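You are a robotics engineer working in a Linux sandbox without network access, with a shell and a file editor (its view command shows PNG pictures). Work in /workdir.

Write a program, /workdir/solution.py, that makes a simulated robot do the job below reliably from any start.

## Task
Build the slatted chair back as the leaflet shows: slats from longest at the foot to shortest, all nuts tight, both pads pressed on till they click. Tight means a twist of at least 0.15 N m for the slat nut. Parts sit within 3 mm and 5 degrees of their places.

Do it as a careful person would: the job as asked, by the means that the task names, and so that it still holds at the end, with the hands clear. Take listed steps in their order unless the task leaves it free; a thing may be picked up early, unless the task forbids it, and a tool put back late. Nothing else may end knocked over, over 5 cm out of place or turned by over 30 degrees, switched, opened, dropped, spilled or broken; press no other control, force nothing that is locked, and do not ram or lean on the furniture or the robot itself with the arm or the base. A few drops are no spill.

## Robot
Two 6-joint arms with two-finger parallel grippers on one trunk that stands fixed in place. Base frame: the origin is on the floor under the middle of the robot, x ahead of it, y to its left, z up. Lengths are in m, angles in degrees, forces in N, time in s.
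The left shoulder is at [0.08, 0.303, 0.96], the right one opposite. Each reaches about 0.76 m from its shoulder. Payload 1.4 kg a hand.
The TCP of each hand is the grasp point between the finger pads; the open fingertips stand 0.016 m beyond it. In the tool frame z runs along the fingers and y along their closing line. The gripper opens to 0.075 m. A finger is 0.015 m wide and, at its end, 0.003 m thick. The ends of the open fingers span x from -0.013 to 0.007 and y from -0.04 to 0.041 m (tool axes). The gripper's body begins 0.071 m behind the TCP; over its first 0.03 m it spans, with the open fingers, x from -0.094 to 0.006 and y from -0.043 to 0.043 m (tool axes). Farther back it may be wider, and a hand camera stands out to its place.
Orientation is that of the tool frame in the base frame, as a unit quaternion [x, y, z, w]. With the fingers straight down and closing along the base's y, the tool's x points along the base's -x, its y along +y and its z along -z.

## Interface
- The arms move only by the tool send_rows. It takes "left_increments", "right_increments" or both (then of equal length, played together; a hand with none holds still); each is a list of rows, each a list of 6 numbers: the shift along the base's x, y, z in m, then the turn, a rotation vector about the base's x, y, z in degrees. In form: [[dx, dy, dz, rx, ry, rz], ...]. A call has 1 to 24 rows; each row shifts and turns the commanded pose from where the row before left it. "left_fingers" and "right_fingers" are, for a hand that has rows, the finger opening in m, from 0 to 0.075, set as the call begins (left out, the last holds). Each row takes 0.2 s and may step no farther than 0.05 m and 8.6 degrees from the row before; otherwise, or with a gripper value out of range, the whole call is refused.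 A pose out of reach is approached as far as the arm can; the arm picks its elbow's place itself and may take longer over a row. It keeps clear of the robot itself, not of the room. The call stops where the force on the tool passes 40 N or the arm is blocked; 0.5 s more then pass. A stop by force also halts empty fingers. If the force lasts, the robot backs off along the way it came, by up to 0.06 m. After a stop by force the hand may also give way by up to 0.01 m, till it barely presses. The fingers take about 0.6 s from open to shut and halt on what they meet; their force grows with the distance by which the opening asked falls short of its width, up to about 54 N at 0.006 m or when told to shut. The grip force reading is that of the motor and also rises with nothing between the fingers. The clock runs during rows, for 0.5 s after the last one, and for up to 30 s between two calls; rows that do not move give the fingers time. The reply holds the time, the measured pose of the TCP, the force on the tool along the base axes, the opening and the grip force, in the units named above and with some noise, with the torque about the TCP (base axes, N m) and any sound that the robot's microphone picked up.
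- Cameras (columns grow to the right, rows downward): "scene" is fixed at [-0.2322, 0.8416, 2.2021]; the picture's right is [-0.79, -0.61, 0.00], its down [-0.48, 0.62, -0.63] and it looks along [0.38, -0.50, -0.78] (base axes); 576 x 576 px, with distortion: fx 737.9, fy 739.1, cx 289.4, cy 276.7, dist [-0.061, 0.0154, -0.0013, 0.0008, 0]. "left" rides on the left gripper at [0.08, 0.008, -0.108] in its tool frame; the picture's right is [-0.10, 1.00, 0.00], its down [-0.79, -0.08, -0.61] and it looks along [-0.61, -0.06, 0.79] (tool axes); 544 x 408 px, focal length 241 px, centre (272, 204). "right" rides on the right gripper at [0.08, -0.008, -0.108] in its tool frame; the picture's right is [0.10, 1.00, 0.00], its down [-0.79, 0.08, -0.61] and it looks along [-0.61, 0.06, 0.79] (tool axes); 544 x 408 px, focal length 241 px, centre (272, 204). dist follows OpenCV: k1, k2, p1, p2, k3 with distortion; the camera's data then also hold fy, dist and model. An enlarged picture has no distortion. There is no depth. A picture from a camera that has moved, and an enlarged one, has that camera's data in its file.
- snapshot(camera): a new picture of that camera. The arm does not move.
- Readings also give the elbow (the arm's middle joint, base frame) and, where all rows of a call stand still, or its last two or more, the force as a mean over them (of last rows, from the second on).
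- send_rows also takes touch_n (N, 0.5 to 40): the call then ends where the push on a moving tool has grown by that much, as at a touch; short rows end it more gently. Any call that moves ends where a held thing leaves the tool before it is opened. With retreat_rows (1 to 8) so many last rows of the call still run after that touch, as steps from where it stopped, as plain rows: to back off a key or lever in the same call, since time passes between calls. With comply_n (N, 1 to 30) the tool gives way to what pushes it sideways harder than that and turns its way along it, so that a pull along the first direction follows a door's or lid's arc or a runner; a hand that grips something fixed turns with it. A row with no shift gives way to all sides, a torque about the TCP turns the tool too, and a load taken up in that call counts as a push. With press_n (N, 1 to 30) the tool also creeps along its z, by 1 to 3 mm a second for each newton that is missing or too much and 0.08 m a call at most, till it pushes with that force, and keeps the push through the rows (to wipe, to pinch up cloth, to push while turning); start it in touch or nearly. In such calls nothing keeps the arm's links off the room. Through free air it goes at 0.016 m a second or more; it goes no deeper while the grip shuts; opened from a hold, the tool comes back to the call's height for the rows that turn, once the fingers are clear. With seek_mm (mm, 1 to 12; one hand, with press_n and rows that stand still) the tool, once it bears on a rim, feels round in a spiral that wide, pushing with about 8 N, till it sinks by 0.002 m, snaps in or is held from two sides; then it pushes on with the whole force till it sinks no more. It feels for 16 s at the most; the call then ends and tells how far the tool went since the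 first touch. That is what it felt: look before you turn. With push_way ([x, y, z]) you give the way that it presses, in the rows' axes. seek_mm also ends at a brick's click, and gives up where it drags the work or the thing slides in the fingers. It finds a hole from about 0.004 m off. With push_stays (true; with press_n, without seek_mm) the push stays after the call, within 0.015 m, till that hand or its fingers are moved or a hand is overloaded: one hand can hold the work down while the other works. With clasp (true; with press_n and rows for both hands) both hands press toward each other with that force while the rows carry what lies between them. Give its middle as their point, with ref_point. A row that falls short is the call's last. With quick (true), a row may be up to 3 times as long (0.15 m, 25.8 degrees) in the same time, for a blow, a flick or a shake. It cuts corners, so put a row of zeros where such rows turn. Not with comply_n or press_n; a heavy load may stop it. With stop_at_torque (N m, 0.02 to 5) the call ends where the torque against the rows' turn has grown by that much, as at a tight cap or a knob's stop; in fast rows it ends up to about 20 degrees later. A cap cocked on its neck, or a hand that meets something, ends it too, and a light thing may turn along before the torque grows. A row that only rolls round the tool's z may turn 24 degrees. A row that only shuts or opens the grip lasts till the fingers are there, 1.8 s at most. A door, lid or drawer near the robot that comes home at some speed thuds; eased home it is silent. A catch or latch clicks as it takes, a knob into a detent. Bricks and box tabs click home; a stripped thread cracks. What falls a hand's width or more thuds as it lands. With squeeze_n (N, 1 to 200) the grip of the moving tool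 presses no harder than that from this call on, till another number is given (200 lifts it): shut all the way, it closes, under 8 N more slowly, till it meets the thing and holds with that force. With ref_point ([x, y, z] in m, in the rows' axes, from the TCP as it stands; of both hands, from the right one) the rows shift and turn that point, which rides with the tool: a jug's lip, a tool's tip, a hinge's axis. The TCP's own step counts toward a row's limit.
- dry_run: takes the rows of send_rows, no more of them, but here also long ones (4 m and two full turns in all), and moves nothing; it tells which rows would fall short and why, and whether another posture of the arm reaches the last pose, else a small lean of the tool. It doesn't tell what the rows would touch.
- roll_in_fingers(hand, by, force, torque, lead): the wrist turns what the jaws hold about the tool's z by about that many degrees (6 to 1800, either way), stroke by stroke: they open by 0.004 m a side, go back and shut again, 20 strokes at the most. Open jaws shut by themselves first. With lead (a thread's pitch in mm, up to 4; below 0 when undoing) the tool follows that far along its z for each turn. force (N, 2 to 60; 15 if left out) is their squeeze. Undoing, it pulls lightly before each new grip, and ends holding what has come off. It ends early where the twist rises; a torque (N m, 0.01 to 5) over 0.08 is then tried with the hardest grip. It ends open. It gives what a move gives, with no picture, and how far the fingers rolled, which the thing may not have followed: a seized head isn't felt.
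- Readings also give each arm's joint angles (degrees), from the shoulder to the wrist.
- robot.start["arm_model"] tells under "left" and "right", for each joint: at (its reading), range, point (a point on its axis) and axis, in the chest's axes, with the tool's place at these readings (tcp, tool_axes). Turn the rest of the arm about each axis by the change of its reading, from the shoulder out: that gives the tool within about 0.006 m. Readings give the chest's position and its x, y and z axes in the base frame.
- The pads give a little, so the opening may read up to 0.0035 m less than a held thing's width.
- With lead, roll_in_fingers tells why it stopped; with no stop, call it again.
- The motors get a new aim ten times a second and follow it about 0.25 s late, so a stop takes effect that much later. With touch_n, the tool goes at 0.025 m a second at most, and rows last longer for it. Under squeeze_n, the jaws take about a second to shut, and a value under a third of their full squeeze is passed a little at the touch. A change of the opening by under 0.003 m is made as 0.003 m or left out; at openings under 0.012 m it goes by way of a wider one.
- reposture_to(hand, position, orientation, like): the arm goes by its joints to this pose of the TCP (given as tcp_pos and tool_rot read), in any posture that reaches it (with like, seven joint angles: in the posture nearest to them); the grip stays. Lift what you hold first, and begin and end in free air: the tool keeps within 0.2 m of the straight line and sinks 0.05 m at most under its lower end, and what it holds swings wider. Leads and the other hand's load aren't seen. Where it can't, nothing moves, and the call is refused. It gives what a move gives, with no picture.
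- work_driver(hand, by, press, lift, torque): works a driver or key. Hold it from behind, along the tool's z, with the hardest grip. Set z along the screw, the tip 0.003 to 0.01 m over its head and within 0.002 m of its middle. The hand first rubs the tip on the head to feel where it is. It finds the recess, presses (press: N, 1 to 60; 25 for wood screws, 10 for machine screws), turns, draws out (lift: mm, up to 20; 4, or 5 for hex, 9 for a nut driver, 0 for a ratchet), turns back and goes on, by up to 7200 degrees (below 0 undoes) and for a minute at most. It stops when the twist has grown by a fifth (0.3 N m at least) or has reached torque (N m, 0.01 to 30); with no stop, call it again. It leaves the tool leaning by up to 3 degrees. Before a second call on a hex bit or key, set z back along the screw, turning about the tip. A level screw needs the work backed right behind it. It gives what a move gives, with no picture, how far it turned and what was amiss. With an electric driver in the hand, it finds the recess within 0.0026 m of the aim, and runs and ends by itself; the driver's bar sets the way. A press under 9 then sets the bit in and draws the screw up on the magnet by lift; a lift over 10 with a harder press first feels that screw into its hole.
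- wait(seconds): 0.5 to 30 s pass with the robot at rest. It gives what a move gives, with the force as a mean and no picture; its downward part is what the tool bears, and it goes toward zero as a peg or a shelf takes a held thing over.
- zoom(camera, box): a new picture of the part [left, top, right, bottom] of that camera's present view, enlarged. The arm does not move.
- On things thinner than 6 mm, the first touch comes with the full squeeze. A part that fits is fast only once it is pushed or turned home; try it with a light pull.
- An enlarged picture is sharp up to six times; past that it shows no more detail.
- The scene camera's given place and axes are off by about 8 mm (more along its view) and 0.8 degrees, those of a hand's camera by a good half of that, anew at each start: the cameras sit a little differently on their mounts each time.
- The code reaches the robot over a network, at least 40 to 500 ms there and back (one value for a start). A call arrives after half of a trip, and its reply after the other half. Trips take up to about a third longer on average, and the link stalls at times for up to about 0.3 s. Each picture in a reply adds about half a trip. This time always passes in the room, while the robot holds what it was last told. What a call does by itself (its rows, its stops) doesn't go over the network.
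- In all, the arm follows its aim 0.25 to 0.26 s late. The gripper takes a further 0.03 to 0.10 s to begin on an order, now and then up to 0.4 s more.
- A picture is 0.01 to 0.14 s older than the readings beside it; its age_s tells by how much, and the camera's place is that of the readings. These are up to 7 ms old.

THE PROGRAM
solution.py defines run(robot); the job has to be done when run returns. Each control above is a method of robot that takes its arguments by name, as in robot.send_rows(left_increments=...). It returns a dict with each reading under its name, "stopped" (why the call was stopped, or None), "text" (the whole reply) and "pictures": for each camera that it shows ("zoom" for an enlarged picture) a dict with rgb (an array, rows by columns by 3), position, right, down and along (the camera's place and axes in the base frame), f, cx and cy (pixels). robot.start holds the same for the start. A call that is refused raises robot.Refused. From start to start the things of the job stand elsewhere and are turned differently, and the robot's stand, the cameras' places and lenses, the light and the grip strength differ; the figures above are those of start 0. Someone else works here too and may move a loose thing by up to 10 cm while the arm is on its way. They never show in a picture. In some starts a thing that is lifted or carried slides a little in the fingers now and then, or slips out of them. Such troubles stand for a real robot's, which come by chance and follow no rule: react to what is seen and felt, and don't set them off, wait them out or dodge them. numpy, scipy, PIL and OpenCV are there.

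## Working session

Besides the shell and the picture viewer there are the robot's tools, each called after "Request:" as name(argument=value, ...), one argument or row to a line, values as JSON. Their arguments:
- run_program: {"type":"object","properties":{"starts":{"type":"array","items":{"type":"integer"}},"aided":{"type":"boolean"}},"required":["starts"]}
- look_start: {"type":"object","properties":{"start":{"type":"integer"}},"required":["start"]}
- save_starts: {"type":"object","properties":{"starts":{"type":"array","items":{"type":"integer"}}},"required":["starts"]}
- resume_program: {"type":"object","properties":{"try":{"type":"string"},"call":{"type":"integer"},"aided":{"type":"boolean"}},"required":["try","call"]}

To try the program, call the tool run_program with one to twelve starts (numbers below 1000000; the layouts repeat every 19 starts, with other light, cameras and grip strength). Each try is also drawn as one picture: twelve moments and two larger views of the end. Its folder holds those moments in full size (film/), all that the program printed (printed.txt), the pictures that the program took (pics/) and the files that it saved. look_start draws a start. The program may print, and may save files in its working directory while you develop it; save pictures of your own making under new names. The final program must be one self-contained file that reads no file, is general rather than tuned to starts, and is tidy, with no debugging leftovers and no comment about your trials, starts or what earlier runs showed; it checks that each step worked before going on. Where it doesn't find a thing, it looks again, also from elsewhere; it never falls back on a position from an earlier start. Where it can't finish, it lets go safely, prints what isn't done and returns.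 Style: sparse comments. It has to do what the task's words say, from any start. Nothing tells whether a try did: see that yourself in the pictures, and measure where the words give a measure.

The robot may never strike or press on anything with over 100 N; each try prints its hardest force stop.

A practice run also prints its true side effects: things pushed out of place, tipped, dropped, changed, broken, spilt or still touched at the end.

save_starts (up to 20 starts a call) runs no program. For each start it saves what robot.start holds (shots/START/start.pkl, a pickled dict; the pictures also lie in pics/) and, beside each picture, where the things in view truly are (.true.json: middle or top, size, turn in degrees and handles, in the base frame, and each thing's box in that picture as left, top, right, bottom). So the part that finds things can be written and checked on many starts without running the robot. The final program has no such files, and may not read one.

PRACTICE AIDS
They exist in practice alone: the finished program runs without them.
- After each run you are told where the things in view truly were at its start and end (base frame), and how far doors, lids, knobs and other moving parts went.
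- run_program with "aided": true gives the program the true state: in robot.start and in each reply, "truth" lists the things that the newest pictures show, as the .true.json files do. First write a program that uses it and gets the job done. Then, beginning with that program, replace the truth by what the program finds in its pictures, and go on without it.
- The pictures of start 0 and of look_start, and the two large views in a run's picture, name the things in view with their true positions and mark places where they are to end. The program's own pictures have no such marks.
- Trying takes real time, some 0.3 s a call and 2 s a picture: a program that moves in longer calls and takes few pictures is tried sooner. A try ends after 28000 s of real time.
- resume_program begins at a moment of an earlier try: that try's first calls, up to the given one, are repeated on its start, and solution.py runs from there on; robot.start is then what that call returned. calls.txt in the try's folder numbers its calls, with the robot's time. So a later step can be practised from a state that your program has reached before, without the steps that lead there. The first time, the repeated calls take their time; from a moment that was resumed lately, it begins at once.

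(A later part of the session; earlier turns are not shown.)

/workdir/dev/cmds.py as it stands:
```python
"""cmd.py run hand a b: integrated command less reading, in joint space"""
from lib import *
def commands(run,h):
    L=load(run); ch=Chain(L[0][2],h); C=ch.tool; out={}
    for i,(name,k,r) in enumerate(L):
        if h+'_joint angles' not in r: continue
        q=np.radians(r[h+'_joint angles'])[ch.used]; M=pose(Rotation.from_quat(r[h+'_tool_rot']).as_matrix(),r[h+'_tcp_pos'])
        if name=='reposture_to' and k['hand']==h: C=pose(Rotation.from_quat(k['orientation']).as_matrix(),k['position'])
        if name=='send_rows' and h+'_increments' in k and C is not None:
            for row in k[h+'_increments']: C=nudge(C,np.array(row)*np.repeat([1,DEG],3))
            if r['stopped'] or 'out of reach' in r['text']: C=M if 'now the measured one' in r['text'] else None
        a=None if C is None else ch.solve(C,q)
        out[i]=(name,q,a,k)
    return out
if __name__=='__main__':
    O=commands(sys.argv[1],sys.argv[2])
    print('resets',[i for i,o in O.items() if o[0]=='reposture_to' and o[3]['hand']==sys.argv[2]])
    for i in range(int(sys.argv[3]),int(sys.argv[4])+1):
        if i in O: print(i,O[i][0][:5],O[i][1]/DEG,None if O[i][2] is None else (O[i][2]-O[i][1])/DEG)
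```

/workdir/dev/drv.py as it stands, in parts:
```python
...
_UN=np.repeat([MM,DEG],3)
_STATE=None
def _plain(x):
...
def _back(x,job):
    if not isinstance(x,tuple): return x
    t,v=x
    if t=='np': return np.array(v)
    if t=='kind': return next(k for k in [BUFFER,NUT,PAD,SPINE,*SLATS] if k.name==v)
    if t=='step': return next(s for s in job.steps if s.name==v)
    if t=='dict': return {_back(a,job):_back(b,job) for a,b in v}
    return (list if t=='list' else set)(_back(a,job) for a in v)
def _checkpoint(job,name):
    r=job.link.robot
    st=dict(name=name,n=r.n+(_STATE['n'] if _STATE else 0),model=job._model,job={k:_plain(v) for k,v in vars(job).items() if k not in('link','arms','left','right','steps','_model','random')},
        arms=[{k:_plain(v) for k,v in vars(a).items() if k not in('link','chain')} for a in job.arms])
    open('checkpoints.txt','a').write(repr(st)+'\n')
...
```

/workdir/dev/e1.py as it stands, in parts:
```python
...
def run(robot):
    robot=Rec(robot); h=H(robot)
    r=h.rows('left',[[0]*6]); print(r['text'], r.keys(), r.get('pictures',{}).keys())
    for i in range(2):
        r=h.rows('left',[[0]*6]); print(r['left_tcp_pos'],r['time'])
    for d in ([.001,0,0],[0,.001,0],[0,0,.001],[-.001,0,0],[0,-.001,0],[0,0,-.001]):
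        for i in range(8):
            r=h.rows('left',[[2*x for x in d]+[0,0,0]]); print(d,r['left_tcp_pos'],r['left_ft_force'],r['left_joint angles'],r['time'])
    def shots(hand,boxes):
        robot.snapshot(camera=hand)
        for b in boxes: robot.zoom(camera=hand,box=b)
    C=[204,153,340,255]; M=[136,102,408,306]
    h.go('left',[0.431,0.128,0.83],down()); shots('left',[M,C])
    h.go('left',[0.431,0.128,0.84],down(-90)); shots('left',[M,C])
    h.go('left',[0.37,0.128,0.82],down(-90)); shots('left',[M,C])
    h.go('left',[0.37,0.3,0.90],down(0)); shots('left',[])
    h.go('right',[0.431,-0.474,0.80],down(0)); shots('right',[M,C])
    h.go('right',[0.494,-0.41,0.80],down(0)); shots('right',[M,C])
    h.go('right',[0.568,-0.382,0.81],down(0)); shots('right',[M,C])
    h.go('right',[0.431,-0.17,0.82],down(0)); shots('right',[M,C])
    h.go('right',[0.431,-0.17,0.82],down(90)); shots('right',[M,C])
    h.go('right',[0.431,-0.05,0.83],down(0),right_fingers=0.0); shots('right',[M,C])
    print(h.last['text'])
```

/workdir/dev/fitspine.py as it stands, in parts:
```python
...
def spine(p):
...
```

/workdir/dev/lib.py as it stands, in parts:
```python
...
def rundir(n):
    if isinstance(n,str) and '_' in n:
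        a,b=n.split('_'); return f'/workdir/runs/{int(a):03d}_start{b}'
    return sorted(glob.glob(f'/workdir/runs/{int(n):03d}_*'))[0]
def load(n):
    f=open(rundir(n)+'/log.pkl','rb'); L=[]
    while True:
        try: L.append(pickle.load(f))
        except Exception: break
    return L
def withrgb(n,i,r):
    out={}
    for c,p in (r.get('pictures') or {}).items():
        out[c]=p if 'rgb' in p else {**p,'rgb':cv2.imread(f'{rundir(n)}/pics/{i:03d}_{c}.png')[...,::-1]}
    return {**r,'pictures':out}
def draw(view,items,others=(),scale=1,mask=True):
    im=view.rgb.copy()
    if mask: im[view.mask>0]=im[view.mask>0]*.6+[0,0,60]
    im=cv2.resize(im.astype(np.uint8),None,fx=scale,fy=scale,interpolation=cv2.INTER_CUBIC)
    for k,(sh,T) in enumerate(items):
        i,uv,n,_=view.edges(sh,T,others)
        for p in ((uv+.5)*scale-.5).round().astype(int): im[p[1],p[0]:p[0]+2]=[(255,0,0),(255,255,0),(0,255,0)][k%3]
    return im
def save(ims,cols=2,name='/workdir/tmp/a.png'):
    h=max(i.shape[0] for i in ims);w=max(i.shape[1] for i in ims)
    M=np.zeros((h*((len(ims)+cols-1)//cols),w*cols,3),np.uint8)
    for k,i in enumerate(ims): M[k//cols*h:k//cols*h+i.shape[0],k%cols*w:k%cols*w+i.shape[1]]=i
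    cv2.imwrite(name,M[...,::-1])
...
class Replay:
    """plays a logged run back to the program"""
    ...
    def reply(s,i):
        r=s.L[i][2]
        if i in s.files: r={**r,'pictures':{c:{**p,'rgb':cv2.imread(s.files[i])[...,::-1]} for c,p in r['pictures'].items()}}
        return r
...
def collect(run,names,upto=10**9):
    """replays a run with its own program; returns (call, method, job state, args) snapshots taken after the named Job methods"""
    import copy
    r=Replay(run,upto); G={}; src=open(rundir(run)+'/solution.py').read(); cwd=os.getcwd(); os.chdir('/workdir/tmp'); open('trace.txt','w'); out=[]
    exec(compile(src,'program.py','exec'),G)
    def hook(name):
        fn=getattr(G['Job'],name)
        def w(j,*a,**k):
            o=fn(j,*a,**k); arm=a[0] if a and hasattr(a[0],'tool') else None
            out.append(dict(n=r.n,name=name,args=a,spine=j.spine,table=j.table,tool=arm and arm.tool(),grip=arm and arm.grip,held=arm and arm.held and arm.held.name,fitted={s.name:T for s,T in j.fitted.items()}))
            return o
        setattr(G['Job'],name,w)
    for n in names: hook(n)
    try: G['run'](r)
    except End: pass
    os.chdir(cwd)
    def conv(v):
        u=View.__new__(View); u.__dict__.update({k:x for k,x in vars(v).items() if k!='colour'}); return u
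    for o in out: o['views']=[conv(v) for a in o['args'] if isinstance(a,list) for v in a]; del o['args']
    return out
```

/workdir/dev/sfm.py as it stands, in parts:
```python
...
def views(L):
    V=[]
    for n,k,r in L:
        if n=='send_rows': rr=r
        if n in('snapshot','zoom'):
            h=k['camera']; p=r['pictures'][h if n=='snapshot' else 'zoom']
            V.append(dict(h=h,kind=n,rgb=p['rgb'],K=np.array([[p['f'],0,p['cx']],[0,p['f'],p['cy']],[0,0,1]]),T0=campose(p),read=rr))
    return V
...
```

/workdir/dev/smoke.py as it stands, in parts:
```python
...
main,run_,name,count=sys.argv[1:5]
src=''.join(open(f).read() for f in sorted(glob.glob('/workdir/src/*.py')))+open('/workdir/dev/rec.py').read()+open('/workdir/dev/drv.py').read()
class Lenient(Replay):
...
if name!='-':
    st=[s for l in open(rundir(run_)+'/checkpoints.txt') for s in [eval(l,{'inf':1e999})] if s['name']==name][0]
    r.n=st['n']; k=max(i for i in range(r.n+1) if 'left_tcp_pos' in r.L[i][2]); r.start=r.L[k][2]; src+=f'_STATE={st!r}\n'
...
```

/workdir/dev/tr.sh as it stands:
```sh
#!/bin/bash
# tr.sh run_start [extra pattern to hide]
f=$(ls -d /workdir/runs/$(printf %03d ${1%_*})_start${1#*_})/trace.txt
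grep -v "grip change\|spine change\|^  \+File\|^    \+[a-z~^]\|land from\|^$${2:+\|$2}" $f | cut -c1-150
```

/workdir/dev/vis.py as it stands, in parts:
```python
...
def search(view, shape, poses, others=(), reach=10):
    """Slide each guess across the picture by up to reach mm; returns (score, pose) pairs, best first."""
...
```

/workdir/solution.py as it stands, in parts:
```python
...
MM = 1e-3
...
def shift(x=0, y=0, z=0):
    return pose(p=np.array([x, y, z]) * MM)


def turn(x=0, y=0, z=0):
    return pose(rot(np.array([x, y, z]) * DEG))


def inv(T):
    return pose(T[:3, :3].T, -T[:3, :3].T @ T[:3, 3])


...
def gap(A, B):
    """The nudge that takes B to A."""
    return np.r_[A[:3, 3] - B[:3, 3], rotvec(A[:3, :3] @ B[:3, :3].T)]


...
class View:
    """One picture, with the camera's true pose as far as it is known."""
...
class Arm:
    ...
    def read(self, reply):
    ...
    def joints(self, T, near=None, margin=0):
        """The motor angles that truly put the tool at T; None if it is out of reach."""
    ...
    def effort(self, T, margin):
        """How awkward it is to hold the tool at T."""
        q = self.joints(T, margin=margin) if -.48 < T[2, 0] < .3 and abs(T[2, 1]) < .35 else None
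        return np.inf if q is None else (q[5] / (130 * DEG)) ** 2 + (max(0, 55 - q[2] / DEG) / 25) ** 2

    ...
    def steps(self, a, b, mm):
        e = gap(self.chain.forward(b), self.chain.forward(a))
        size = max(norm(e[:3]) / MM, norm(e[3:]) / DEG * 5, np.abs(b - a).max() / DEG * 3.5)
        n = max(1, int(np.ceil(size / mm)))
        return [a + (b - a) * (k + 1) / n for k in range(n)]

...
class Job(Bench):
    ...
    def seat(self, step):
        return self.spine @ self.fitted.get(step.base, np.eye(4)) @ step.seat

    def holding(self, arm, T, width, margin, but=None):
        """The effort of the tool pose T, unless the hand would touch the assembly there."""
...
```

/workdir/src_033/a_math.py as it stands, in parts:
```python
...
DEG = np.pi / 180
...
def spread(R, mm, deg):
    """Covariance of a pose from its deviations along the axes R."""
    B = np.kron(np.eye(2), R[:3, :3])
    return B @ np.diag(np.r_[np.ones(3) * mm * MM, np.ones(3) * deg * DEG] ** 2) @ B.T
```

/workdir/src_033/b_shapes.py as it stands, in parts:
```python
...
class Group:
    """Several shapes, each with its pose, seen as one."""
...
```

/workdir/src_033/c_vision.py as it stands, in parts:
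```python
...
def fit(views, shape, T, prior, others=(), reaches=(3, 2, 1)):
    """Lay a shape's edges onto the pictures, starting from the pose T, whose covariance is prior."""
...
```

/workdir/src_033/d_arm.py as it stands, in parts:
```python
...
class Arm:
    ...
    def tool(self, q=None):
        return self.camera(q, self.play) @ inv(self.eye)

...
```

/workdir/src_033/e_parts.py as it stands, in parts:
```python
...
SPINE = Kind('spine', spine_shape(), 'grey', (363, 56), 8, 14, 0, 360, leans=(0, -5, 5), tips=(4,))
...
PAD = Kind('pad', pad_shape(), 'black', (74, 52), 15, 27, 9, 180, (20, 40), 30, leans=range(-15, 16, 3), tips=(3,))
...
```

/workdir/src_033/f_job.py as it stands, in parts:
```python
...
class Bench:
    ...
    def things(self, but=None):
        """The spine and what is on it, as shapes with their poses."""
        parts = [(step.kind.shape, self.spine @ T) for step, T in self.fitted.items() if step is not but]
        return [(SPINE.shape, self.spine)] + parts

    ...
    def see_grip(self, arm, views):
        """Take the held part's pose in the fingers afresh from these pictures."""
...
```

```bash
cd /workdir/dev; python3 - <<'E' | cut -c1-200 | head -70
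from cmds import *
O=commands('33_9','right'); L=load('33_9')
for i in list(range(394,475)):
    if i in O and 'right_increments' in O[i][3]:
        name,q,a,k=O[i]; rows=np.array(k['right_increments'])
        print(i,len(rows),(q/DEG).round(1)[:5],((a-q)/DEG).round(1)[:5],(np.abs(rows).max(0)*[1e3,1e3,1e3,1,1,1]).round(0),L[i][2]['right_ft_force'])
E
```

```text
394 20 [60.  63.3 42.4 50.3 97.5] [-0.   2.  -1.7  0.7 -0.7] [ 8. 33.  8.  1.  1.  3.] [-2.5, -4.8, -0.1]
397 5 [59.9 63.3 42.3 49.3 96.8] [-0.   1.6 -0.9 -0.6 -0.8] [2. 4. 4. 1. 1. 2.] [-2.7, -3.8, -0.2]
398 5 [59.9 63.1 44.4 47.5 96.5] [-0.1  2.  -0.2 -0.4 -0.8] [ 3.  4. 10.  1.  0.  0.] [0.6, 0.2, 0.8]
399 8 [59.9 63.7 45.4 46.3 96.4] [-0.1  1.7 -0.1 -0.7 -0.7] [1. 1. 4. 0. 0. 0.] [-0.4, -0.5, -0.3]
402 2 [60.1 63.6 45.7 45.6 96.8] [-0.   0.5 -0.6  0.5 -0.5] [ 8.  4. 15.  1.  3.  1.] [0.4, 1.5, 0.6]
403 2 [60.1 63.6 45.7 45.6 97.2] [ 0.1  0.3 -0.3 -0.1 -0.4] [5. 3. 1. 1. 2. 1.] [0.4, -0.1, -0.4]
404 2 [60.1 63.6 45.6 45.8 97.3] [ 0.2  0.4 -0.2 -0.4 -0.1] [1. 6. 1. 2. 1. 1.] [-0.1, -0.7, -0.6]
405 7 [60.2 63.9 45.7 45.8 97.3] [ 0.1  1.9 -0.4 -0.2 -0.1] [1. 2. 9. 1. 0. 0.] [-0.4, -1.9, 1.2]
406 8 [60.  63.9 46.3 44.7 97. ] [-0.1  1.9  1.  -1.4 -1.1] [1. 1. 3. 1. 0. 1.] [0.1, 0.7, 5.4]
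409 5 [59.8 64.1 44.8 47.5 96.2] [-0.1 -1.2 -1.4  0.7 -0.5] [ 4.  7. 32.  2.  2.  0.] [-0.1, -0.4, -0.6]
410 7 [59.8 63.9 45.9 46.2 96.5] [-0.2 -0.7  0.  -0.7  0.4] [ 2.  4. 15.  2.  0.  0.] [1.8, 2.5, 0.4]
413 5 [59.8 64.1 44.  48.3 96.7] [-0.2 -1.2 -1.6  0.8  0.4] [ 3.  0. 15.  1.  0.  1.] [-0.3, 0.1, -1.0]
414 7 [59.8 63.9 44.6 47.3 96.5] [-0.2 -0.7  0.4 -0.9 -0.6] [ 6.  1. 15.  0.  1.  1.] [2.3, 2.9, 0.6]
417 2 [60.  63.9 44.7 46.6 96.8] [-0.   0.4 -0.5  0.6 -0.4] [7. 2. 5. 1. 2. 1.] [1.5, 2.5, 0.1]
418 2 [60.  64.  44.4 46.9 96.8] [ 0.1  0.3 -0.1 -0.3 -0.1] [3. 5. 1. 1. 1. 0.] [-0.3, -1.1, -0.4]
419 2 [60.1 64.1 44.4 46.9 96.9] [ 0.1  0.4 -0.4 -0.  -0.2] [1. 5. 1. 1. 0. 0.] [-1.1, -2.6, -0.8]
420 2 [60.1 64.1 44.3 47.3 97. ] [ 0.1  0.4 -0.3 -0.4 -0.1] [0. 6. 1. 2. 0. 0.] [-0.7, -2.2, -0.9]
421 2 [60.1 64.1 44.3 47.3 97. ] [ 0.1  0.4 -0.4 -0.  -0.1] [4. 1. 1. 0. 1. 0.] [-1.5, -1.6, -1.2]
422 2 [60.1 64.1 44.3 47.3 97.1] [ 0.1  0.4 -0.4 -0.1 -0.2] [5. 1. 1. 0. 1. 1.] [-1.5, -2.3, -1.2]
423 2 [60.1 64.1 44.2 47.3 97. ] [ 0.2  0.4 -0.3 -0.1  0.1] [1. 6. 1. 1. 1. 1.] [-2.3, -2.9, -0.4]
424 2 [60.1 64.1 44.3 47.1 97. ] [ 0.1  0.4 -0.5  0.2 -0.1] [2. 4. 1. 1. 1. 0.] [-0.9, -1.9, -0.7]
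425 7 [60.1 64.7 44.4 47.1 97.1] [ 0.1  1.6 -0.6 -0.1 -0.2] [1. 1. 8. 1. 0. 0.] [-0.6, -1.8, 0.7]
426 8 [60.  64.  46.1 45.2 96.8] [-0.1 -0.1  1.2 -1.9 -1. ] [ 2.  4. 16.  2.  1.  1.] [1.9, 2.1, 3.1]
429 5 [59.8 64.3 43.6 48.2 96.3] [-0.1 -1.7 -0.7  0.6 -0.7] [ 1.  2. 16.  0.  1.  1.] [1.1, 1.7, -0.2]
430 7 [59.8 64.1 44.7 47.3 96.1] [-0.2 -1.2  0.9 -1.3 -0.5] [ 1.  2. 15.  1.  0.  0.] [0.3, 2.2, 0.2]
433 2 [60.  64.1 44.7 46.5 96.8] [-0.1  0.4 -0.3  0.7 -0.8] [12.  5.  6.  1.  4.  1.] [-0.3, 0.9, 0.3]
434 2 [60.  64.2 44.6 46.5 97. ] [ 0.1  0.3 -0.2 -0.  -0.3] [8. 5. 3. 1. 3. 1.] [-0.5, -1.5, -0.3]
435 2 [60.1 64.3 44.5 46.4 97. ] [ 0.1  0.3 -0.3 -0.  -0.1] [5. 3. 1. 0. 2. 1.] [-1.3, -2.7, 0.0]
436 2 [60.1 64.3 44.5 46.5 97.1] [ 0.1  0.4 -0.4 -0.1 -0.1] [3. 2. 0. 1. 1. 1.] [-0.1, -2.0, -0.7]
437 6 [60.1 64.6 44.6 46.4 97.1] [ 0.1  1.7 -0.5 -0.  -0.1] [1. 2. 9. 1. 0. 0.] [-0.8, -3.4, 0.9]
438 8 [59.9 63.6 46.9 44.3 96.9] [-0.   0.2  0.7 -1.2 -1.1] [ 2.  5. 18.  2.  1.  0.] [1.4, 3.6, 4.4]
441 5 [59.7 63.9 45.4 47.3 96. ] [-0.1 -1.4 -2.   1.1 -0.6] [ 3.  3. 15.  0.  1.  0.] [-0.6, -0.9, -0.2]
442 7 [59.8 63.8 45.6 46.9 96.2] [-0.3 -1.   0.3 -1.2  0.4] [ 2.  4. 18.  1.  0.  1.] [0.9, 1.4, 0.0]
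445 5 [59.7 63.9 43.4 48.8 96.4] [-0.2 -1.4 -0.9  0.3  0.5] [ 4.  1. 15.  1.  1.  0.] [2.3, 2.9, -1.3]
446 7 [59.7 63.8 44.7 47.5 96.4] [-0.2 -1.   0.6 -1.3 -0.7] [ 5.  0. 13.  1.  1.  2.] [1.3, 2.4, -0.6]
449 2 [59.8 63.7 44.8 46.1 96.6] [ 0.   0.4 -0.6  1.4 -0.3] [10.  8.  4.  2.  3.  1.] [1.6, 1.8, 0.2]
450 2 [59.8 63.8 44.7 46.7 96.6] [ 0.1  0.3 -0.4 -0.6 -0.1] [4. 7. 2. 2. 1. 0.] [1.0, 1.4, 0.0]
451 7 [59.9 64.  44.9 46.6 96.6] [ 0.   2.1 -0.7  0.1 -0.1] [ 3.  4. 10.  1.  1.  0.] [0.2, -2.2, 1.5]
452 9 [59.8 63.8 46.6 44.4 96.3] [-0.   1.7  1.2 -1.5 -0.6] [1. 1. 3. 1. 0. 1.] [0.9, 1.7, 6.8]
455 5 [59.4 63.1 46.  46.7 94.3] [-0.2 -1.5 -1.2  0.6 -0.5] [ 5.  7. 32.  2.  1.  2.] [-0.1, -0.2, -0.7]
456 7 [59.3 62.9 46.4 45.7 94.6] [-0.2 -1.3  1.  -1.1  0.3] [ 2.  3. 14.  1.  0.  0.] [1.4, 2.9, 0.0]
459 2 [59.4 63.  46.1 45.4 95.4] [ 0.   0.1 -0.2  0.3 -0.9] [9. 4. 5. 1. 2. 4.] [-1.0, -2.0, 0.5]
460 2 [59.5 62.9 46.3 45.6 95.5] [ 0.   0.3 -0.6 -0.2 -0.2] [1. 4. 1. 1. 1. 4.] [-0.7, -0.1, 0.4]
461 2 [59.5 62.8 46.5 45.5 95.5] [ 0.1  0.4 -0.7  0.  -0.1] [3. 2. 0. 1. 1. 3.] [0.5, 1.5, -0.3]
462 2 [59.6 62.8 46.5 45.5 95.3] [ 0.   0.2 -0.5 -0.1  0.2] [3. 6. 1. 2. 1. 1.] [1.1, 2.1, 0.1]
463 2 [59.5 62.8 46.5 45.4 95.1] [ 0.2  0.2 -0.5  0.   0.1] [3. 7. 1. 2. 1. 1.] [2.4, 1.6, -0.6]
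464 8 [59.5 63.4 46.3 45.5 95.1] [ 0.1  1.7 -0.3 -0.1 -0. ] [1. 2. 9. 1. 1. 0.] [-0.2, -1.0, 0.9]
465 7 [59.8 63.1 48.7 42.9 96.2] [ 0.4  1.7  0.2 -1.   0.7] [0. 0. 2. 0. 0. 0.] [-1.1, 0.7, 1.8]
468 2 [59.8 63.1 48.7 42.8 96.3] [ 0.4  1.7  0.2 -0.9  0.6] [0. 0. 0. 0. 0. 0.] [0.7, 0.5, 1.0]
469 7 [59.6 63.1 46.3 45.5 96.2] [ 0.1 -1.6 -1.1  1.1  0.3] [ 7.  4. 29.  2.  1.  1.] [0.1, 1.6, -1.1]
472 2 [59.5 63.3 44.9 46.9 96.2] [ 0.1 -1.3 -0.7  0.5  0.3] [1. 0. 6. 0. 0. 0.] [-0.6, -0.9, -1.0]
473 14 [ 31.    8.5 127.   35.  100.2] [-0.  -1.1  1.1  0.1 -1.1] [ 9. 36.  9.  1.  2.  4.] [1.1, 0.9, -0.2]
474 13 [-55.7  28.1  95.1  58.3  92. ] [-0.2  1.3 -0.8  1.9 -0.8] [ 9. 35.  3.  1.  1.  4.] [-1.3, 2.6, 0.7]
```

```bash
cd /workdir/dev; python3 - <<'E' | cut -c1-200 | head -70
from cmds import *
def show(run,h,calls):
    L=load(run)
    for i in calls:
        name,k,r=L[i]
        if h+'_ft_force' in r: print(run,i,name[:6],h,r[h+'_ft_force'],r[h+'_torque'],r[h+'_tcp_pos'],(r['stopped'] or '')[:50],'OOR' if 'out of reach' in r['text'] else '')
L=load('33_9'); i=next(i for i,(n,k,r) in enumerate(L) if r.get('stopped'))
show('33_9','right',range(i-4,i+12))
show('33_2','right',range(1443,1450))
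L=load('33_4'); i=next(i for i,(n,k,r) in enumerate(L) if r.get('stopped')); print(L[i][2]['text'].split('\n')[-1])
show('33_4','right',range(i-4,i+10))
E
```

```text
33_9 508 send_r right [-1.1, 1.1, 0.5] [-0.03, -0.02, -0.03] [0.235, -0.5789, 0.871]  
33_9 509 send_r right [-0.4, 0.1, -0.1] [-0.02, 0.01, -0.02] [0.235, -0.5789, 0.871]  
33_9 510 send_r right [-0.8, -0.1, 0.2] [-0.04, -0.01, -0.01] [0.2351, -0.5789, 0.8709]  
33_9 511 send_r right [0.2, 0.2, 0.1] [-0.02, -0.03, -0.03] [0.235, -0.5792, 0.8709] stopped in row 14 (left hand): the torque grew by  
33_9 512 send_r right [0.3, -0.4, -0.2] [-0.01, 0.0, 0.04] [0.235, -0.5792, 0.8709]  
33_9 513 send_r right [-0.3, -0.4, 0.7] [-0.03, -0.02, 0.02] [0.235, -0.5792, 0.8709]  
33_9 514 send_r right [-0.2, -0.1, 0.3] [-0.03, 0.0, -0.02] [0.235, -0.5792, 0.8709]  
33_9 515 send_r right [0.5, 0.5, 0.3] [-0.04, -0.01, -0.02] [0.235, -0.5792, 0.871]  
33_9 516 send_r right [-0.3, 0.5, 0.4] [0.01, 0.0, -0.02] [0.235, -0.5792, 0.871]  
33_9 517 send_r right [-0.5, 0.0, 0.4] [0.03, 0.0, -0.01] [0.235, -0.5792, 0.871]  
33_9 518 repost right [0.9, -0.3, 0.0] [0.0, 0.01, 0.03] [0.235, -0.5792, 0.871]  
33_9 519 send_r right [0.4, 0.0, -0.2] [0.0, 0.02, 0.0] [0.235, -0.5792, 0.871]  
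33_9 520 send_r right [0.3, 0.6, 0.4] [0.02, 0.03, -0.01] [0.235, -0.5792, 0.871]  
33_9 522 send_r right [0.3, 0.6, -0.4] [0.01, -0.01, 0.0] [0.235, -0.5792, 0.871]  
33_2 1443 send_r right [-2.2, -3.8, -1.0] [0.05, -0.02, -0.03] [0.3844, 0.1352, 0.8281]  
33_2 1444 send_r right [1.9, 1.3, -0.9] [0.04, 0.02, -0.05] [0.3161, -0.1879, 0.8437]  
33_2 1445 send_r right [-1.8, 0.5, -1.2] [0.02, -0.05, -0.01] [0.2382, -0.5812, 0.8681]  
33_2 1446 send_r right [-1.4, 1.7, -0.5] [-0.01, 0.04, -0.05] [0.2359, -0.5771, 0.869]  OOR
33_2 1447 repost right [-0.4, 1.8, 0.1] [0.0, 0.0, -0.01] [0.2359, -0.5771, 0.869]  
33_2 1448 send_r right [-1.4, 1.7, -0.2] [-0.03, 0.03, -0.02] [0.2361, -0.5772, 0.869]  
stopped in row 16 (left hand): the held thing left the tool; the commanded pose is now the measured one
33_4 470 send_r right [0.6, 0.5, 0.2] [-0.02, 0.01, 0.0] [0.2257, -0.5817, 0.868]  
33_4 471 send_r right [-0.6, 0.2, 0.5] [0.04, 0.01, 0.01] [0.2257, -0.5817, 0.868]  
33_4 472 send_r right [0.3, -0.5, 0.3] [-0.02, 0.03, -0.02] [0.2257, -0.5817, 0.868]  
33_4 473 send_r right [0.0, -0.5, -0.9] [0.0, -0.01, -0.04] [0.2257, -0.5817, 0.868] stopped in row 16 (left hand): the held thing left 
33_4 474 send_r right [1.2, 0.3, 0.7] [0.04, 0.02, 0.01] [0.2257, -0.5817, 0.868]  
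33_4 475 send_r right [-0.2, -0.1, 0.0] [-0.01, 0.02, -0.01] [0.2257, -0.5817, 0.868]  
33_4 476 send_r right [0.2, -0.9, 0.0] [-0.02, -0.03, 0.0] [0.2257, -0.5817, 0.868]  
33_4 477 repost right [-0.1, 0.3, -0.6] [-0.02, -0.02, 0.03] [0.2257, -0.5817, 0.868]  
33_4 478 send_r right [-0.9, -0.7, 0.1] [-0.01, -0.01, -0.01] [0.2257, -0.5817, 0.868]  
33_4 479 send_r right [0.1, 0.5, 0.5] [-0.03, 0.03, -0.01] [0.2257, -0.5817, 0.868]  
33_4 481 send_r right [-0.2, 0.1, 0.2] [-0.03, 0.02, 0.01] [0.2257, -0.5817, 0.868]  
33_4 482 send_r right [0.3, 0.0, 0.7] [0.0, -0.01, -0.01] [0.2257, -0.5817, 0.868]  
```

```bash
cd /workdir/dev; python3 - <<'E' | cut -c1-200 | head -30
from lib import *
L=load('33_15')
for i in (347,358,371,385,401,413,431,459,485,567,686,700,710,715,720,722):
    T=L[i][2].get('truth',[]) or L[i-1][2].get('truth',[])
    print(i,[(t['name'][:12],t['centre'],t['yaw']) for t in T if 'spine' in t['name'] or 'short' in t['name']])
E
cd ..; dev/tr.sh 33_15 | awk '$1>=686 && $1<=725' | cut -c1-120 | head -30; python3 dev/rp.py 33_15 357,358,370,371 1.3 2 | tail -2
```

```text
347 [('backrest spi', [0.341, -0.004, 0.764], -91.0), ('short slat', [0.34, -0.156, 0.789], -91.0)]
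358 [('backrest spi', [0.341, -0.004, 0.764], -91.0), ('short slat', [0.338, -0.156, 0.784], -91.0)]
371 [('backrest spi', [0.341, -0.004, 0.764], -91.0), ('short slat', [0.337, -0.155, 0.783], -91.0)]
385 [('backrest spi', [0.341, -0.004, 0.764], -91.0), ('short slat', [0.338, -0.156, 0.783], -92.0)]
401 [('backrest spi', [0.341, -0.004, 0.764], -91.0), ('short slat', [0.338, -0.156, 0.783], -91.0)]
413 [('backrest spi', [0.341, -0.004, 0.764], -91.0), ('short slat', [0.338, -0.158, 0.784], -91.0)]
431 [('backrest spi', [0.341, -0.004, 0.764], -91.0), ('short slat', [0.339, -0.159, 0.783], -91.0)]
459 [('backrest spi', [0.341, -0.004, 0.764], -91.0), ('short slat', [0.338, -0.159, 0.784], -91.0)]
485 [('backrest spi', [0.341, -0.004, 0.764], -91.0), ('short slat', [0.338, -0.157, 0.783], -91.0)]
567 [('backrest spi', [0.342, -0.004, 0.764], -91.0), ('short slat', [0.336, -0.156, 0.783], -91.0)]
686 [('backrest spi', [0.342, -0.004, 0.764], -91.0), ('short slat', [0.339, -0.159, 0.783], -91.0)]
700 [('backrest spi', [0.342, -0.004, 0.764], -91.0), ('short slat', [0.339, -0.158, 0.79], -91.0)]
710 [('backrest spi', [0.342, -0.004, 0.764], -91.0), ('short slat', [0.339, -0.156, 0.776], -91.0)]
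715 [('backrest spi', [0.342, -0.004, 0.764], -91.0), ('short slat', [0.339, -0.156, 0.776], -91.0)]
720 [('backrest spi', [0.342, -0.004, 0.764], -91.0), ('short slat', [0.339, -0.156, 0.776], -91.0)]
722 [('backrest spi', [0.342, -0.004, 0.764], -91.0), ('short slat', [0.339, -0.156, 0.776], -91.0)]
 686 1104.0 sight: part at [-0.34 -3.96  0.74 -0.63 -0.34]
 686 1104.0 TROUBLE in insert : the short slat does not go on
 686 1104.0 recover
 688 1108.1 ===== short slat
 690 1108.1 insert left
 693 1111.3 sight: part at [-1.09 -3.38 41.96 -0.32  0.3 ]
 696 1118.1 pushed: miss [-0.   -2.37  4.08 -0.71 -0.12 -0.07] force [ 0.13 -0.46  0.23]
 698 1118.1 sight: part at [ 1.03 -2.73  6.56 -0.34 -0.3 ]
 702 1125.2 landed    [ 0.08 -0.13  0.08  0.51  0.   -0.03] pulses 3 [-1.25  2.84 -0.23]
 703 1127.4 pushed: miss [ 0.06 -1.54  3.52 -0.09 -0.31 -0.11] force [ 2.42 -3.86 -0.13]
 705 1127.4 sight: part at [ 0.26 -0.48 -6.56  0.74 -0.06]
 706 1130.4 pushed: miss [ 0.01 -0.73  3.75  0.31 -0.29 -0.15] force [ 2.06 -3.8   0.42]
 710 1134.4 recognise short slat 0.83 n 181 [ 336.63 -149.4   773.61] yaw 0.2 slope 0.2 moved [ 0.69 -0.53  0.35  0.45 -
 710 1134.4 sits True [ 0.53 -0.52  0.52  0.45 -0.25  0.07]
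 710 1134.4 ===== nut 1
 714 1146.3 look right [ 386.62 -324.57] from [ 252.03 -372.64 1012.35] yaw -1.8 slope 21.7
 715 1146.3 recognise nut 0.75 n 324 [ 459.45 -298.12  757.88] yaw 0.9 slope 0.1 moved [-2.55 -2.12  1.49 -0.03 -0.14  0
 715 1146.3 plan [ 459.45 -298.12  757.88] yaw 0.9 slope 0.1 cost 0.4 ('right', 'tool yaw 1 tilt 8 lean -0')
 718 1155.9 recognise nut 0.82 n 316 [ 456.84 -296.86  758.71] yaw 45.6 slope 0.0 moved [-2.61  1.25  0.83 -0.06  0.11 4
 718 1155.9 plan [ 456.84 -296.86  758.71] yaw 45.6 slope 0.0 cost 0.2 ('right', 'tool yaw 1 tilt 8 lean -0')
 721 1162.9 landed    [ 1.93  0.57  1.17  0.05 -0.06 -0.14] pulses 0 [-1.09  0.07  0.77]
 722 1164.7 grasp right miss [ 1.92  0.56  0.92  0.05 -0.02 -0.14] width 25.2
 725 1167.0 insert right
Trying again: the fingers do not get down beside the buffer.
log ends
```

View /workdir/tmp/a.png

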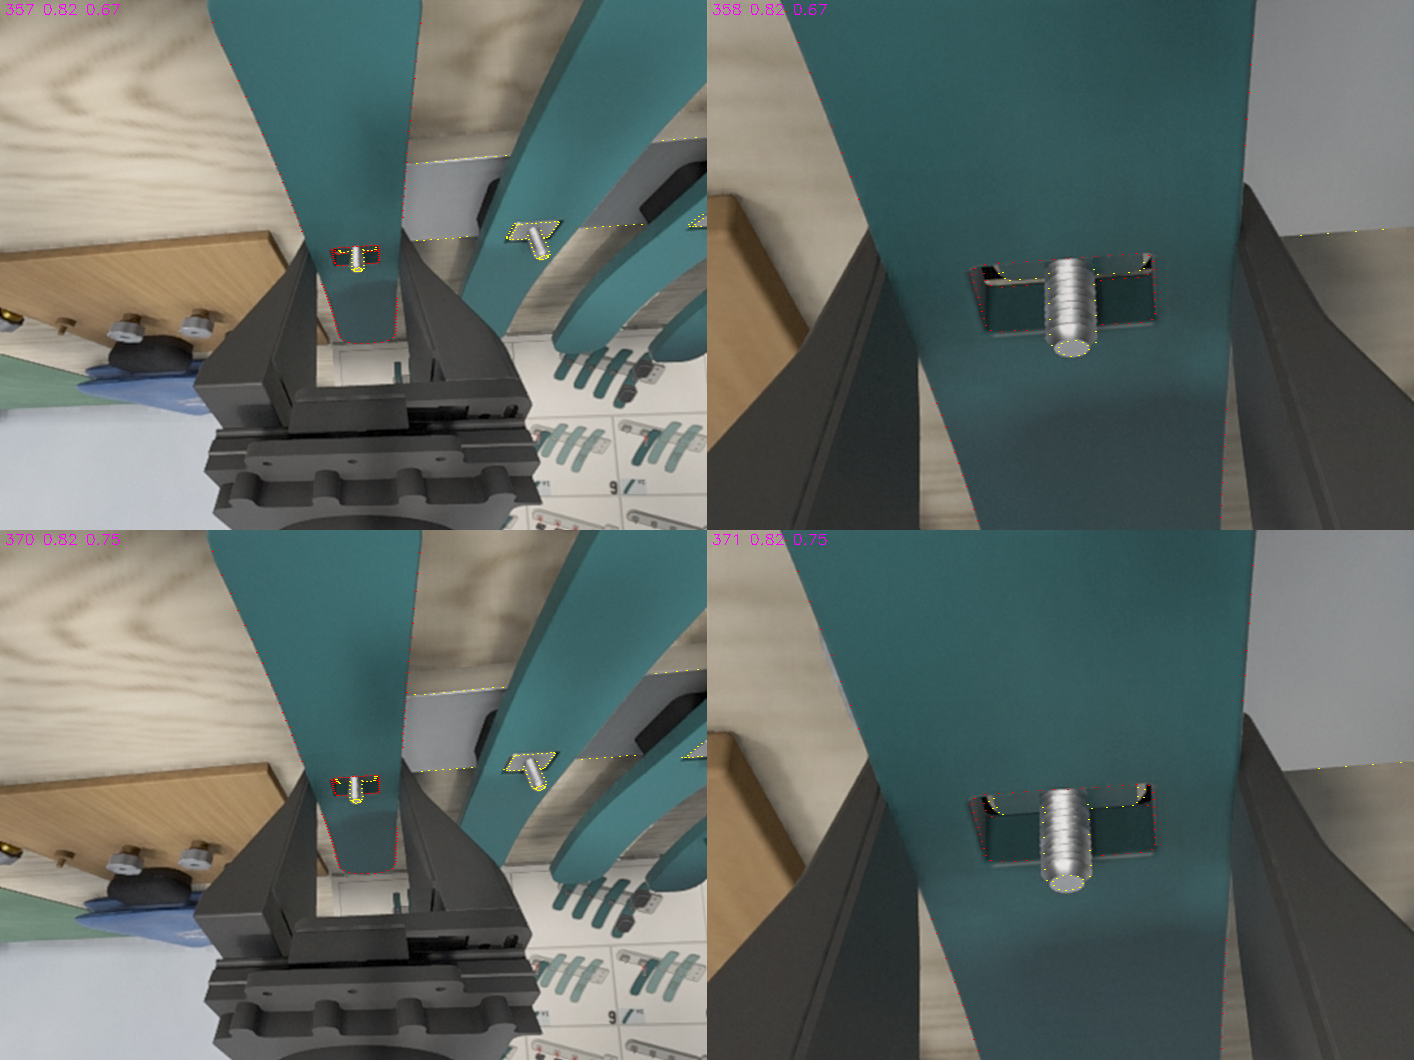

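```bash
cd /workdir; python3 - <<'E' | cut -c1-200 | head -60
import glob,re,numpy as np,collections
D=collections.defaultdict(list); S=collections.defaultdict(list)
for f in sorted(glob.glob('runs/033_*/trace.txt')):
    on=False
    for l in open(f):
        if '=====' in l: name=l.split('===== ')[1].strip(); kind=re.sub(r' \d','',name).split()[-1]; on=False
        if ' insert ' in l and 'TROUBLE' not in l: on=True; D[kind].append(0); landed=False
        if 'sits' in l or 'TROUBLE' in l: on=False
        if on and 'landed' in l: D[kind][-1]+=1; landed=True
        m=re.search(r'sight: part at \[(.*?)\]',l)
        if on and m and landed:
            v=[float(x) for x in m[1].split()]; landed=False
            if v[2]>-3.3 and v[2]<5: S[kind].append(v[:3]+[D[kind][-1]])
for k,v in D.items(): print(k,sorted(collections.Counter(v).items()))
for k,v in S.items():
    v=np.array(v); print(k,len(v),'height',np.percentile(v[:,2],[10,25,50,75,90]).round(1),'lateral',np.percentile(np.hypot(v[:,0],v[:,1]),[10,50,90]).round(1))
    print('   first:',' '.join(f'({a:.1f},{b:.1f},{c:.1f})' for a,b,c,n in v if n==1))
E
```

```text
buffer [(1, 32), (2, 13), (3, 2), (4, 1)]
slat [(1, 46), (2, 1), (7, 1), (8, 3)]
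nut [(1, 30), (2, 12), (3, 1), (5, 1)]
pad [(0, 7), (1, 20), (2, 6)]
buffer 20 height [-1.9 -1.6 -1.3 -1.1 -0.8] lateral [0.3 0.7 2.2]
   first: (1.3,1.2,-1.4) (-0.2,-0.3,-1.7) (-0.4,-0.3,-1.1) (0.1,-0.3,-1.4) (-0.4,-0.7,-1.2) (0.4,0.5,-3.2) (0.8,1.2,-0.4) (0.1,0.4,-1.5) (-0.7,-0.3,-1.0) (0.6,3.2,-0.4) (-0.2,0.6,-1.2) (-0.3,-0.1,-1.3
nut 18 height [-0.5 -0.3 -0.2  0.7  1.3] lateral [0.9 1.9 3.2]
   first: (0.1,0.9,1.6) (2.0,0.0,-0.3) (1.1,0.4,0.4) (2.2,1.6,0.3) (0.6,-0.3,-0.7) (-1.0,-1.0,-0.5) (1.1,1.1,1.2) (1.8,0.9,-0.3) (0.8,-1.6,-0.2) (2.1,0.1,1.1) (3.4,-4.1,-0.2) (1.1,0.6,0.8) (0.6,0.4,1.
slat 31 height [0.1 0.2 0.3 0.5 0.7] lateral [1.1 2.1 3.4]
   first: (-1.4,-1.1,0.5) (-0.7,-0.6,0.4) (-0.6,-1.6,0.5) (1.8,-2.4,0.1) (1.0,-1.9,0.9)
pad 6 height [1.6 2.6 2.8 3.2 3.3] lateral [1.5 1.7 2. ]
   first: (0.8,1.2,2.6) (1.9,-0.1,0.6) (0.8,1.2,3.3) (1.4,0.8,2.9) (1.9,0.0,3.3) (1.8,-0.8,2.6)
```

```bash
cd /workdir; sed -n 60,90p dev/lib.py; sed -n 1,95p src/b_shapes.py | grep -n "def \|class " ; sed -n '/def touches/,/^$/p;/def hides/,/^$/p' src/b_shapes.py; sed -n '/^def down/,/^$/p' src/a_math.py
```

```text
    def hook(name):
        fn=getattr(G['Job'],name)
        def w(j,*a,**k):
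            o=fn(j,*a,**k); arm=a[0] if a and hasattr(a[0],'tool') else None
            out.append(dict(n=r.n,name=name,args=a,spine=j.spine,table=j.table,tool=arm and arm.tool(),grip=arm and arm.grip,held=arm and arm.held and arm.held.name,fitted={s.name:T for s,T in j.fitted.items()}))
            return o
        setattr(G['Job'],name,w)
    for n in names: hook(n)
    try: G['run'](r)
    except End: pass
    os.chdir(cwd)
    def conv(v):
        u=View.__new__(View); u.__dict__.update({k:x for k,x in vars(v).items() if k!='colour'}); return u
    for o in out: o['views']=[conv(v) for a in o['args'] if isinstance(a,list) for v in a]; del o['args']
    return out
1:def ring(w, h, r, z, at=(0, 0), n=5):
8:def circle(r, z, at=(0, 0), n=20, lobes=0):
14:class Shape:
18:    def __init__(self, step):
21:    def edge(self, a, b, n1, n2, kind, through=-1, step=None):
26:    def loft(self, rings, kinds, sides=True, step=None, solid=True):
40:    def solid(self, points):
44:    def hole(self, top, bottom=None):
53:    def finish(self, inside=(), outside=(), brass=np.zeros((0, 3))):
61:    def hides(self, eye, P, grow=-.3):
72:    def through_hole(hole, eye, P, margin, lower=False):
79:    def touches(self, P, grow):
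82:    def lowest(self, T):
85:    def visible(self, eye):
    def hides(self, eye, P, grow=-.3):
        hidden = np.zeros(len(P), bool)
        for planes in self.solids:
            rate = (eye - P) @ planes[:, :3].T
            t = (grow * MM - P @ planes[:, :3].T - planes[:, 3]) / np.where(np.abs(rate) < 1e-9, 1e-9, rate)
            hidden |= np.where(rate < -1e-9, t, 0).max(1).clip(0) < np.where(rate >= -1e-9, t, 1).min(1).clip(None, 1)
        for hole in self.holes:
            hidden &= ~(self.through_hole(hole, eye, P, grow / 2) & self.through_hole(hole, eye, P, grow / 2, True))
        return hidden

    def touches(self, P, grow):
        return any(((P @ planes[:, :3].T + planes[:, 3]).max(1) < grow * MM).any() for planes in self.solids)

def down(yaw=0, tilt=0, lean=0):
    """Fingers down; tilt swings their tips forward, lean along the closing line."""
    return turn(z=yaw) @ turn(x=lean) @ turn(y=180 - tilt)
```

```bash
cd /workdir/dev; cat > state.py <<'E'
"""job_at(run, call): the Job of the current src, in the state that the run had when it asked for call+1; its link replays on from there"""
from lib import *
def job_at(run,call):
    sts=[eval(l,{'nan':np.nan,'inf':np.inf}) for l in open(rundir(run)+'/checkpoints.txt')]
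    st=[s for s in sts if s['n']<=call and not s['name'].startswith(('insert','tighten','click','recover'))][-1]
    r=Replay(run,call); r.n=st['n']
    i=max(i for i in range(r.n+1) if 'left_joint angles' in r.L[i][2]); r.start=r.last=r.L[i][2]
    src=open(rundir(run)+'/solution.py').read().replace('_STATE=None','_STATE=_ST'); G={'_ST':st}
    cwd=os.getcwd(); os.chdir('/workdir/tmp'); open('trace.txt','w'); exec(compile(src,'program.py','exec'),G)
    try: G['run'](r)
    except End as e: print('replayed to',r.n,e)
    os.chdir(cwd); old=G['_G']['job']; r.upto=10**9
    r.start={**old.link.reply,**old._model}; job=Job(r); H={}
    exec(open('/workdir/dev/drv.py').read().split('def _checkpoint')[0],globals(),H); globals().update(H)
    for k,v in vars(old).items():
        if k not in('link','arms','left','right','steps','_model','random'): setattr(job,k,_back(G['_plain'](v),job))
    for a,b in zip(job.arms,old.arms):
        for k,v in vars(b).items():
            if k not in('link','chain'): setattr(a,k,_back(G['_plain'](v),job))
    return job,r
def view_at(job,r,arm,i):
    p=r.reply(i)['pictures']; return View(next(iter(p.values())),arm)
E
cat > t1.py <<'E'
from state import *
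job,r=job_at('33_16',1291)
print(open('/workdir/tmp/trace.txt').read()[-900:])
arm=job.left; step=job.steps[12]; g=arm.grip
print('grip',g[:3,3]/MM,gap(g,turn(y=180))[3:]/DEG, 'seat',job.seat(step)[:3,3]/MM)
for yaw in (0,180):
    T=job.seat(step)@turn(z=yaw)@inv(g); q=arm.joints(T)
    print(yaw,T[:3,3]/MM,T[2,:2],None if q is None else q/DEG,arm.effort(T,.5),job.holding(arm,T,60,.5),arm.effort(shift(z=25)@T,.5))
E
time python3 t1.py 2>&1 | cut -c1-200 | tail -20
```

```text
replayed to 1291 log ends
hange [-0.79 -1.55  1.79 -0.17  0.37  0.04] score 0.65 n 929
1273 2470.3 sight: part at [-117.83 -120.7     3.75   -2.38    0.55]
1275 2475.3 pushed: miss [-1.13 -0.96  1.94 -0.02 -0.05  0.13] force [-0.9  -0.44  1.8 ]
1277 2478.9 plan [284.05  34.61 786.47] yaw -89.3 slope 2.9 cost 0.4 ('left', 'tool yaw -89 tilt 0 lean -3')
1283 2494.6 recognise pad 0.80 n 228 [283.32  31.62 787.4 ] yaw -91.2 slope 1.0 moved [-0.73 -2.99  0.93  0.14 -1.87 -1.93]
1283 2494.6 plan [283.32  31.62 787.4 ] yaw -91.2 slope 1.0 cost 7.1 ('left', 'tool yaw -91 tilt 0 lean -1')
1285 2500.0 land from [ 1.53  2.75  4.98 -0.81 -0.59  0.44]
1287 2503.0 landed    [ 1.39  1.15  3.26 -1.59 -0.44  0.53] pulses 1 [ 0.18 -0.62  0.64]
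1288 2505.1 grasp left miss [ 1.38  1.24  3.16 -1.58 -0.44  0.54] width 51.1
1291 2507.2 grip change [ -4.53   1.7   -3.62  -5.62 -22.76  -1.92] score 0.72
1291 2507.2 put down left slope 7

grip [-4.54  1.7  15.52] [ -5.62 -22.8   -1.92] seat [402.   155.65 797.83]
0 [403.97 155.6  813.96] [ 0.39 -0.1 ] [16.81 66.06 50.88 83.34 79.57 15.88] inf inf inf
180 [400.33 155.71 814.  ] [ 0.38 -0.1 ] None inf inf inf
real	0m29.074s
user	0m29.540s
sys	0m0.304s
```

```bash
cd /workdir/dev; cat > t2.py <<'E'
from state import *
job,r=job_at('33_2',1440)
arm=job.right; views=[view_at(job,r,arm,i) for i in (1441,1442)]
job.see_grip(arm,views)
loose=[(arm.held.shape,arm.tool()@arm.grip)]
whole=Group([(shape,inv(job.spine)@T) for shape,T in job.things()])
prior=spread(np.eye(3),np.array([4,4,2]),np.array([.4,.4,1]))
ims=[]
for shape,others in ((SPINE.shape,job.things()[1:]+loose),(whole,loose)):
    for reaches in ((5,3,1.5,1),(8,5,3,1.5,1)):
        f=fit(views,shape,job.spine,prior,others,reaches); print(f.score,f.count,gap(f.T,job.spine)/UN)
    ims.append(draw(views[0],[(shape,f.T)],others,1.4))
save(ims)
for s,T in job.fitted.items(): print(s.name,gap(job.spine@T,job.seat(s))/UN)
E
time python3 t2.py 2>&1 | cut -c1-200 | tail -20
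```

```text
replayed to 1440 log ends
0.8566886025897634 63 [ 1.64 -0.36 -1.8  -0.11 -0.33 -0.72]
0.8566148005283748 63 [ 1.63 -0.36 -1.8  -0.12 -0.33 -0.72]
0.5088481650077957 508 [ 4.03 -0.06 -2.81 -0.02  0.45  1.33]
0.5455945622067367 510 [ 4.09 -0.22 -2.27 -0.16  0.7   1.61]
buffer 1 [ 0.1   0.38  0.28 -0.1   0.14 -0.52]
buffer 2 [-0.13  0.41 -0.05  0.   -0.09  0.34]
buffer 3 [ 0.08  0.13  0.06  1.05 -0.06  0.44]
buffer 4 [ 0.55  0.35  0.21  0.21 -0.58  0.11]
extra long slat [ 0.74  0.36  0.35  0.24 -0.56  0.19]
long slat [ 1.11 -0.39  0.53  0.16 -0.21 -0.28]
medium slat [ 1.15 -0.43  0.57  0.19 -0.3  -0.21]
short slat [ 0.7   0.1   0.34  0.26 -0.29 -0.21]
nut 1 [ 0.25  0.27  0.18  1.23 -1.05 45.55]
nut 2 [ 0.34  0.2   0.15  1.3  -1.12 48.09]
nut 3 [-0.32  0.03  0.16  0.09  0.04  0.53]
nut 4 [-0.3  -0.32  0.12 -0.38 -1.44 -0.17]
real	0m18.251s
user	0m19.414s
sys	0m0.201s
```

View /workdir/tmp/a.png

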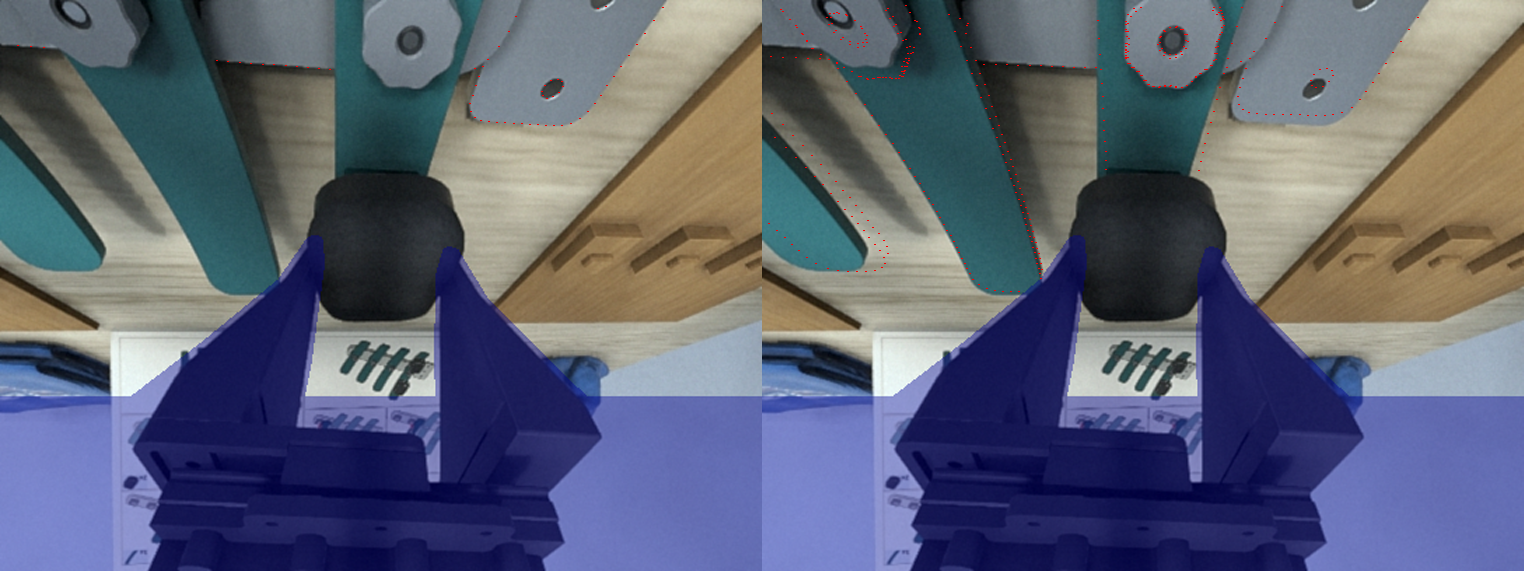

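```bash
cd /workdir/dev; cat > t1.py <<'E'
from state import *
job,r=job_at('33_16',1289)
arm=job.left; views=[view_at(job,r,arm,i) for i in (1290,1291)]; g0=arm.grip; tool=arm.tool()
f0=fit(views[-1:],PAD.shape,tool@g0,spread(tool,np.array([4,.8,4]),np.array([2,1.5,1.5])),job.things(),(4,2.5,1.5,1)); print(f0.score,f0.count,gap(inv(tool)@f0.T,g0)/UN)
job.see_grip(arm,views)
ims=[draw(views[1],[(PAD.shape,T)],(),1.2) for T in (f0.T,tool@arm.grip)]
for i in (1283,1268): ims.append(cv2.resize(view_at(job,r,arm,i).rgb.astype(np.uint8),None,fx=1.2,fy=1.2))
save(ims)
for i in (1283,1288,1290,1293,1298,1302): print(i,[(t['name'][:8],t['centre'],t.get('size'),t['yaw']) for t in r.L[i][2].get('truth',[]) if 'pad' in t['name']])
E
python3 t1.py 2>&1 | cut -c1-200 | tail -20
```

```text
replayed to 1289 log ends
0.6439747486493304 89 [-2.3  -0.69  5.64  1.01 -5.49 -0.92]
1283 [('lumbar p', [0.3, 0.026, 0.792], [0.052, 0.074, 0.029], 179.0), ('lumbar p', [0.603, -0.326, 0.763], [0.052, 0.074, 0.029], 0.0)]
1288 [('lumbar p', [0.302, 0.026, 0.792], [0.052, 0.074, 0.029], 179.0), ('lumbar p', [0.603, -0.326, 0.763], [0.052, 0.074, 0.029], 0.0)]
1290 [('lumbar p', [0.302, 0.026, 0.82], [0.052, 0.074, 0.029], 179.0), ('lumbar p', [0.603, -0.326, 0.763], [0.052, 0.074, 0.029], 0.0)]
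1293 [('lumbar p', [0.283, 0.332, 0.905], [0.052, 0.074, 0.029], -91.0), ('lumbar p', [0.603, -0.326, 0.763], [0.052, 0.074, 0.029], 0.0)]
1298 [('lumbar p', [0.476, 0.189, 0.772], [0.052, 0.074, 0.029], 2.0), ('lumbar p', [0.603, -0.326, 0.763], [0.052, 0.074, 0.029], 0.0)]
1302 [('lumbar p', [0.469, 0.256, 0.763], [0.052, 0.074, 0.029], -1.0), ('lumbar p', [0.603, -0.326, 0.763], [0.052, 0.074, 0.029], 0.0)]
```

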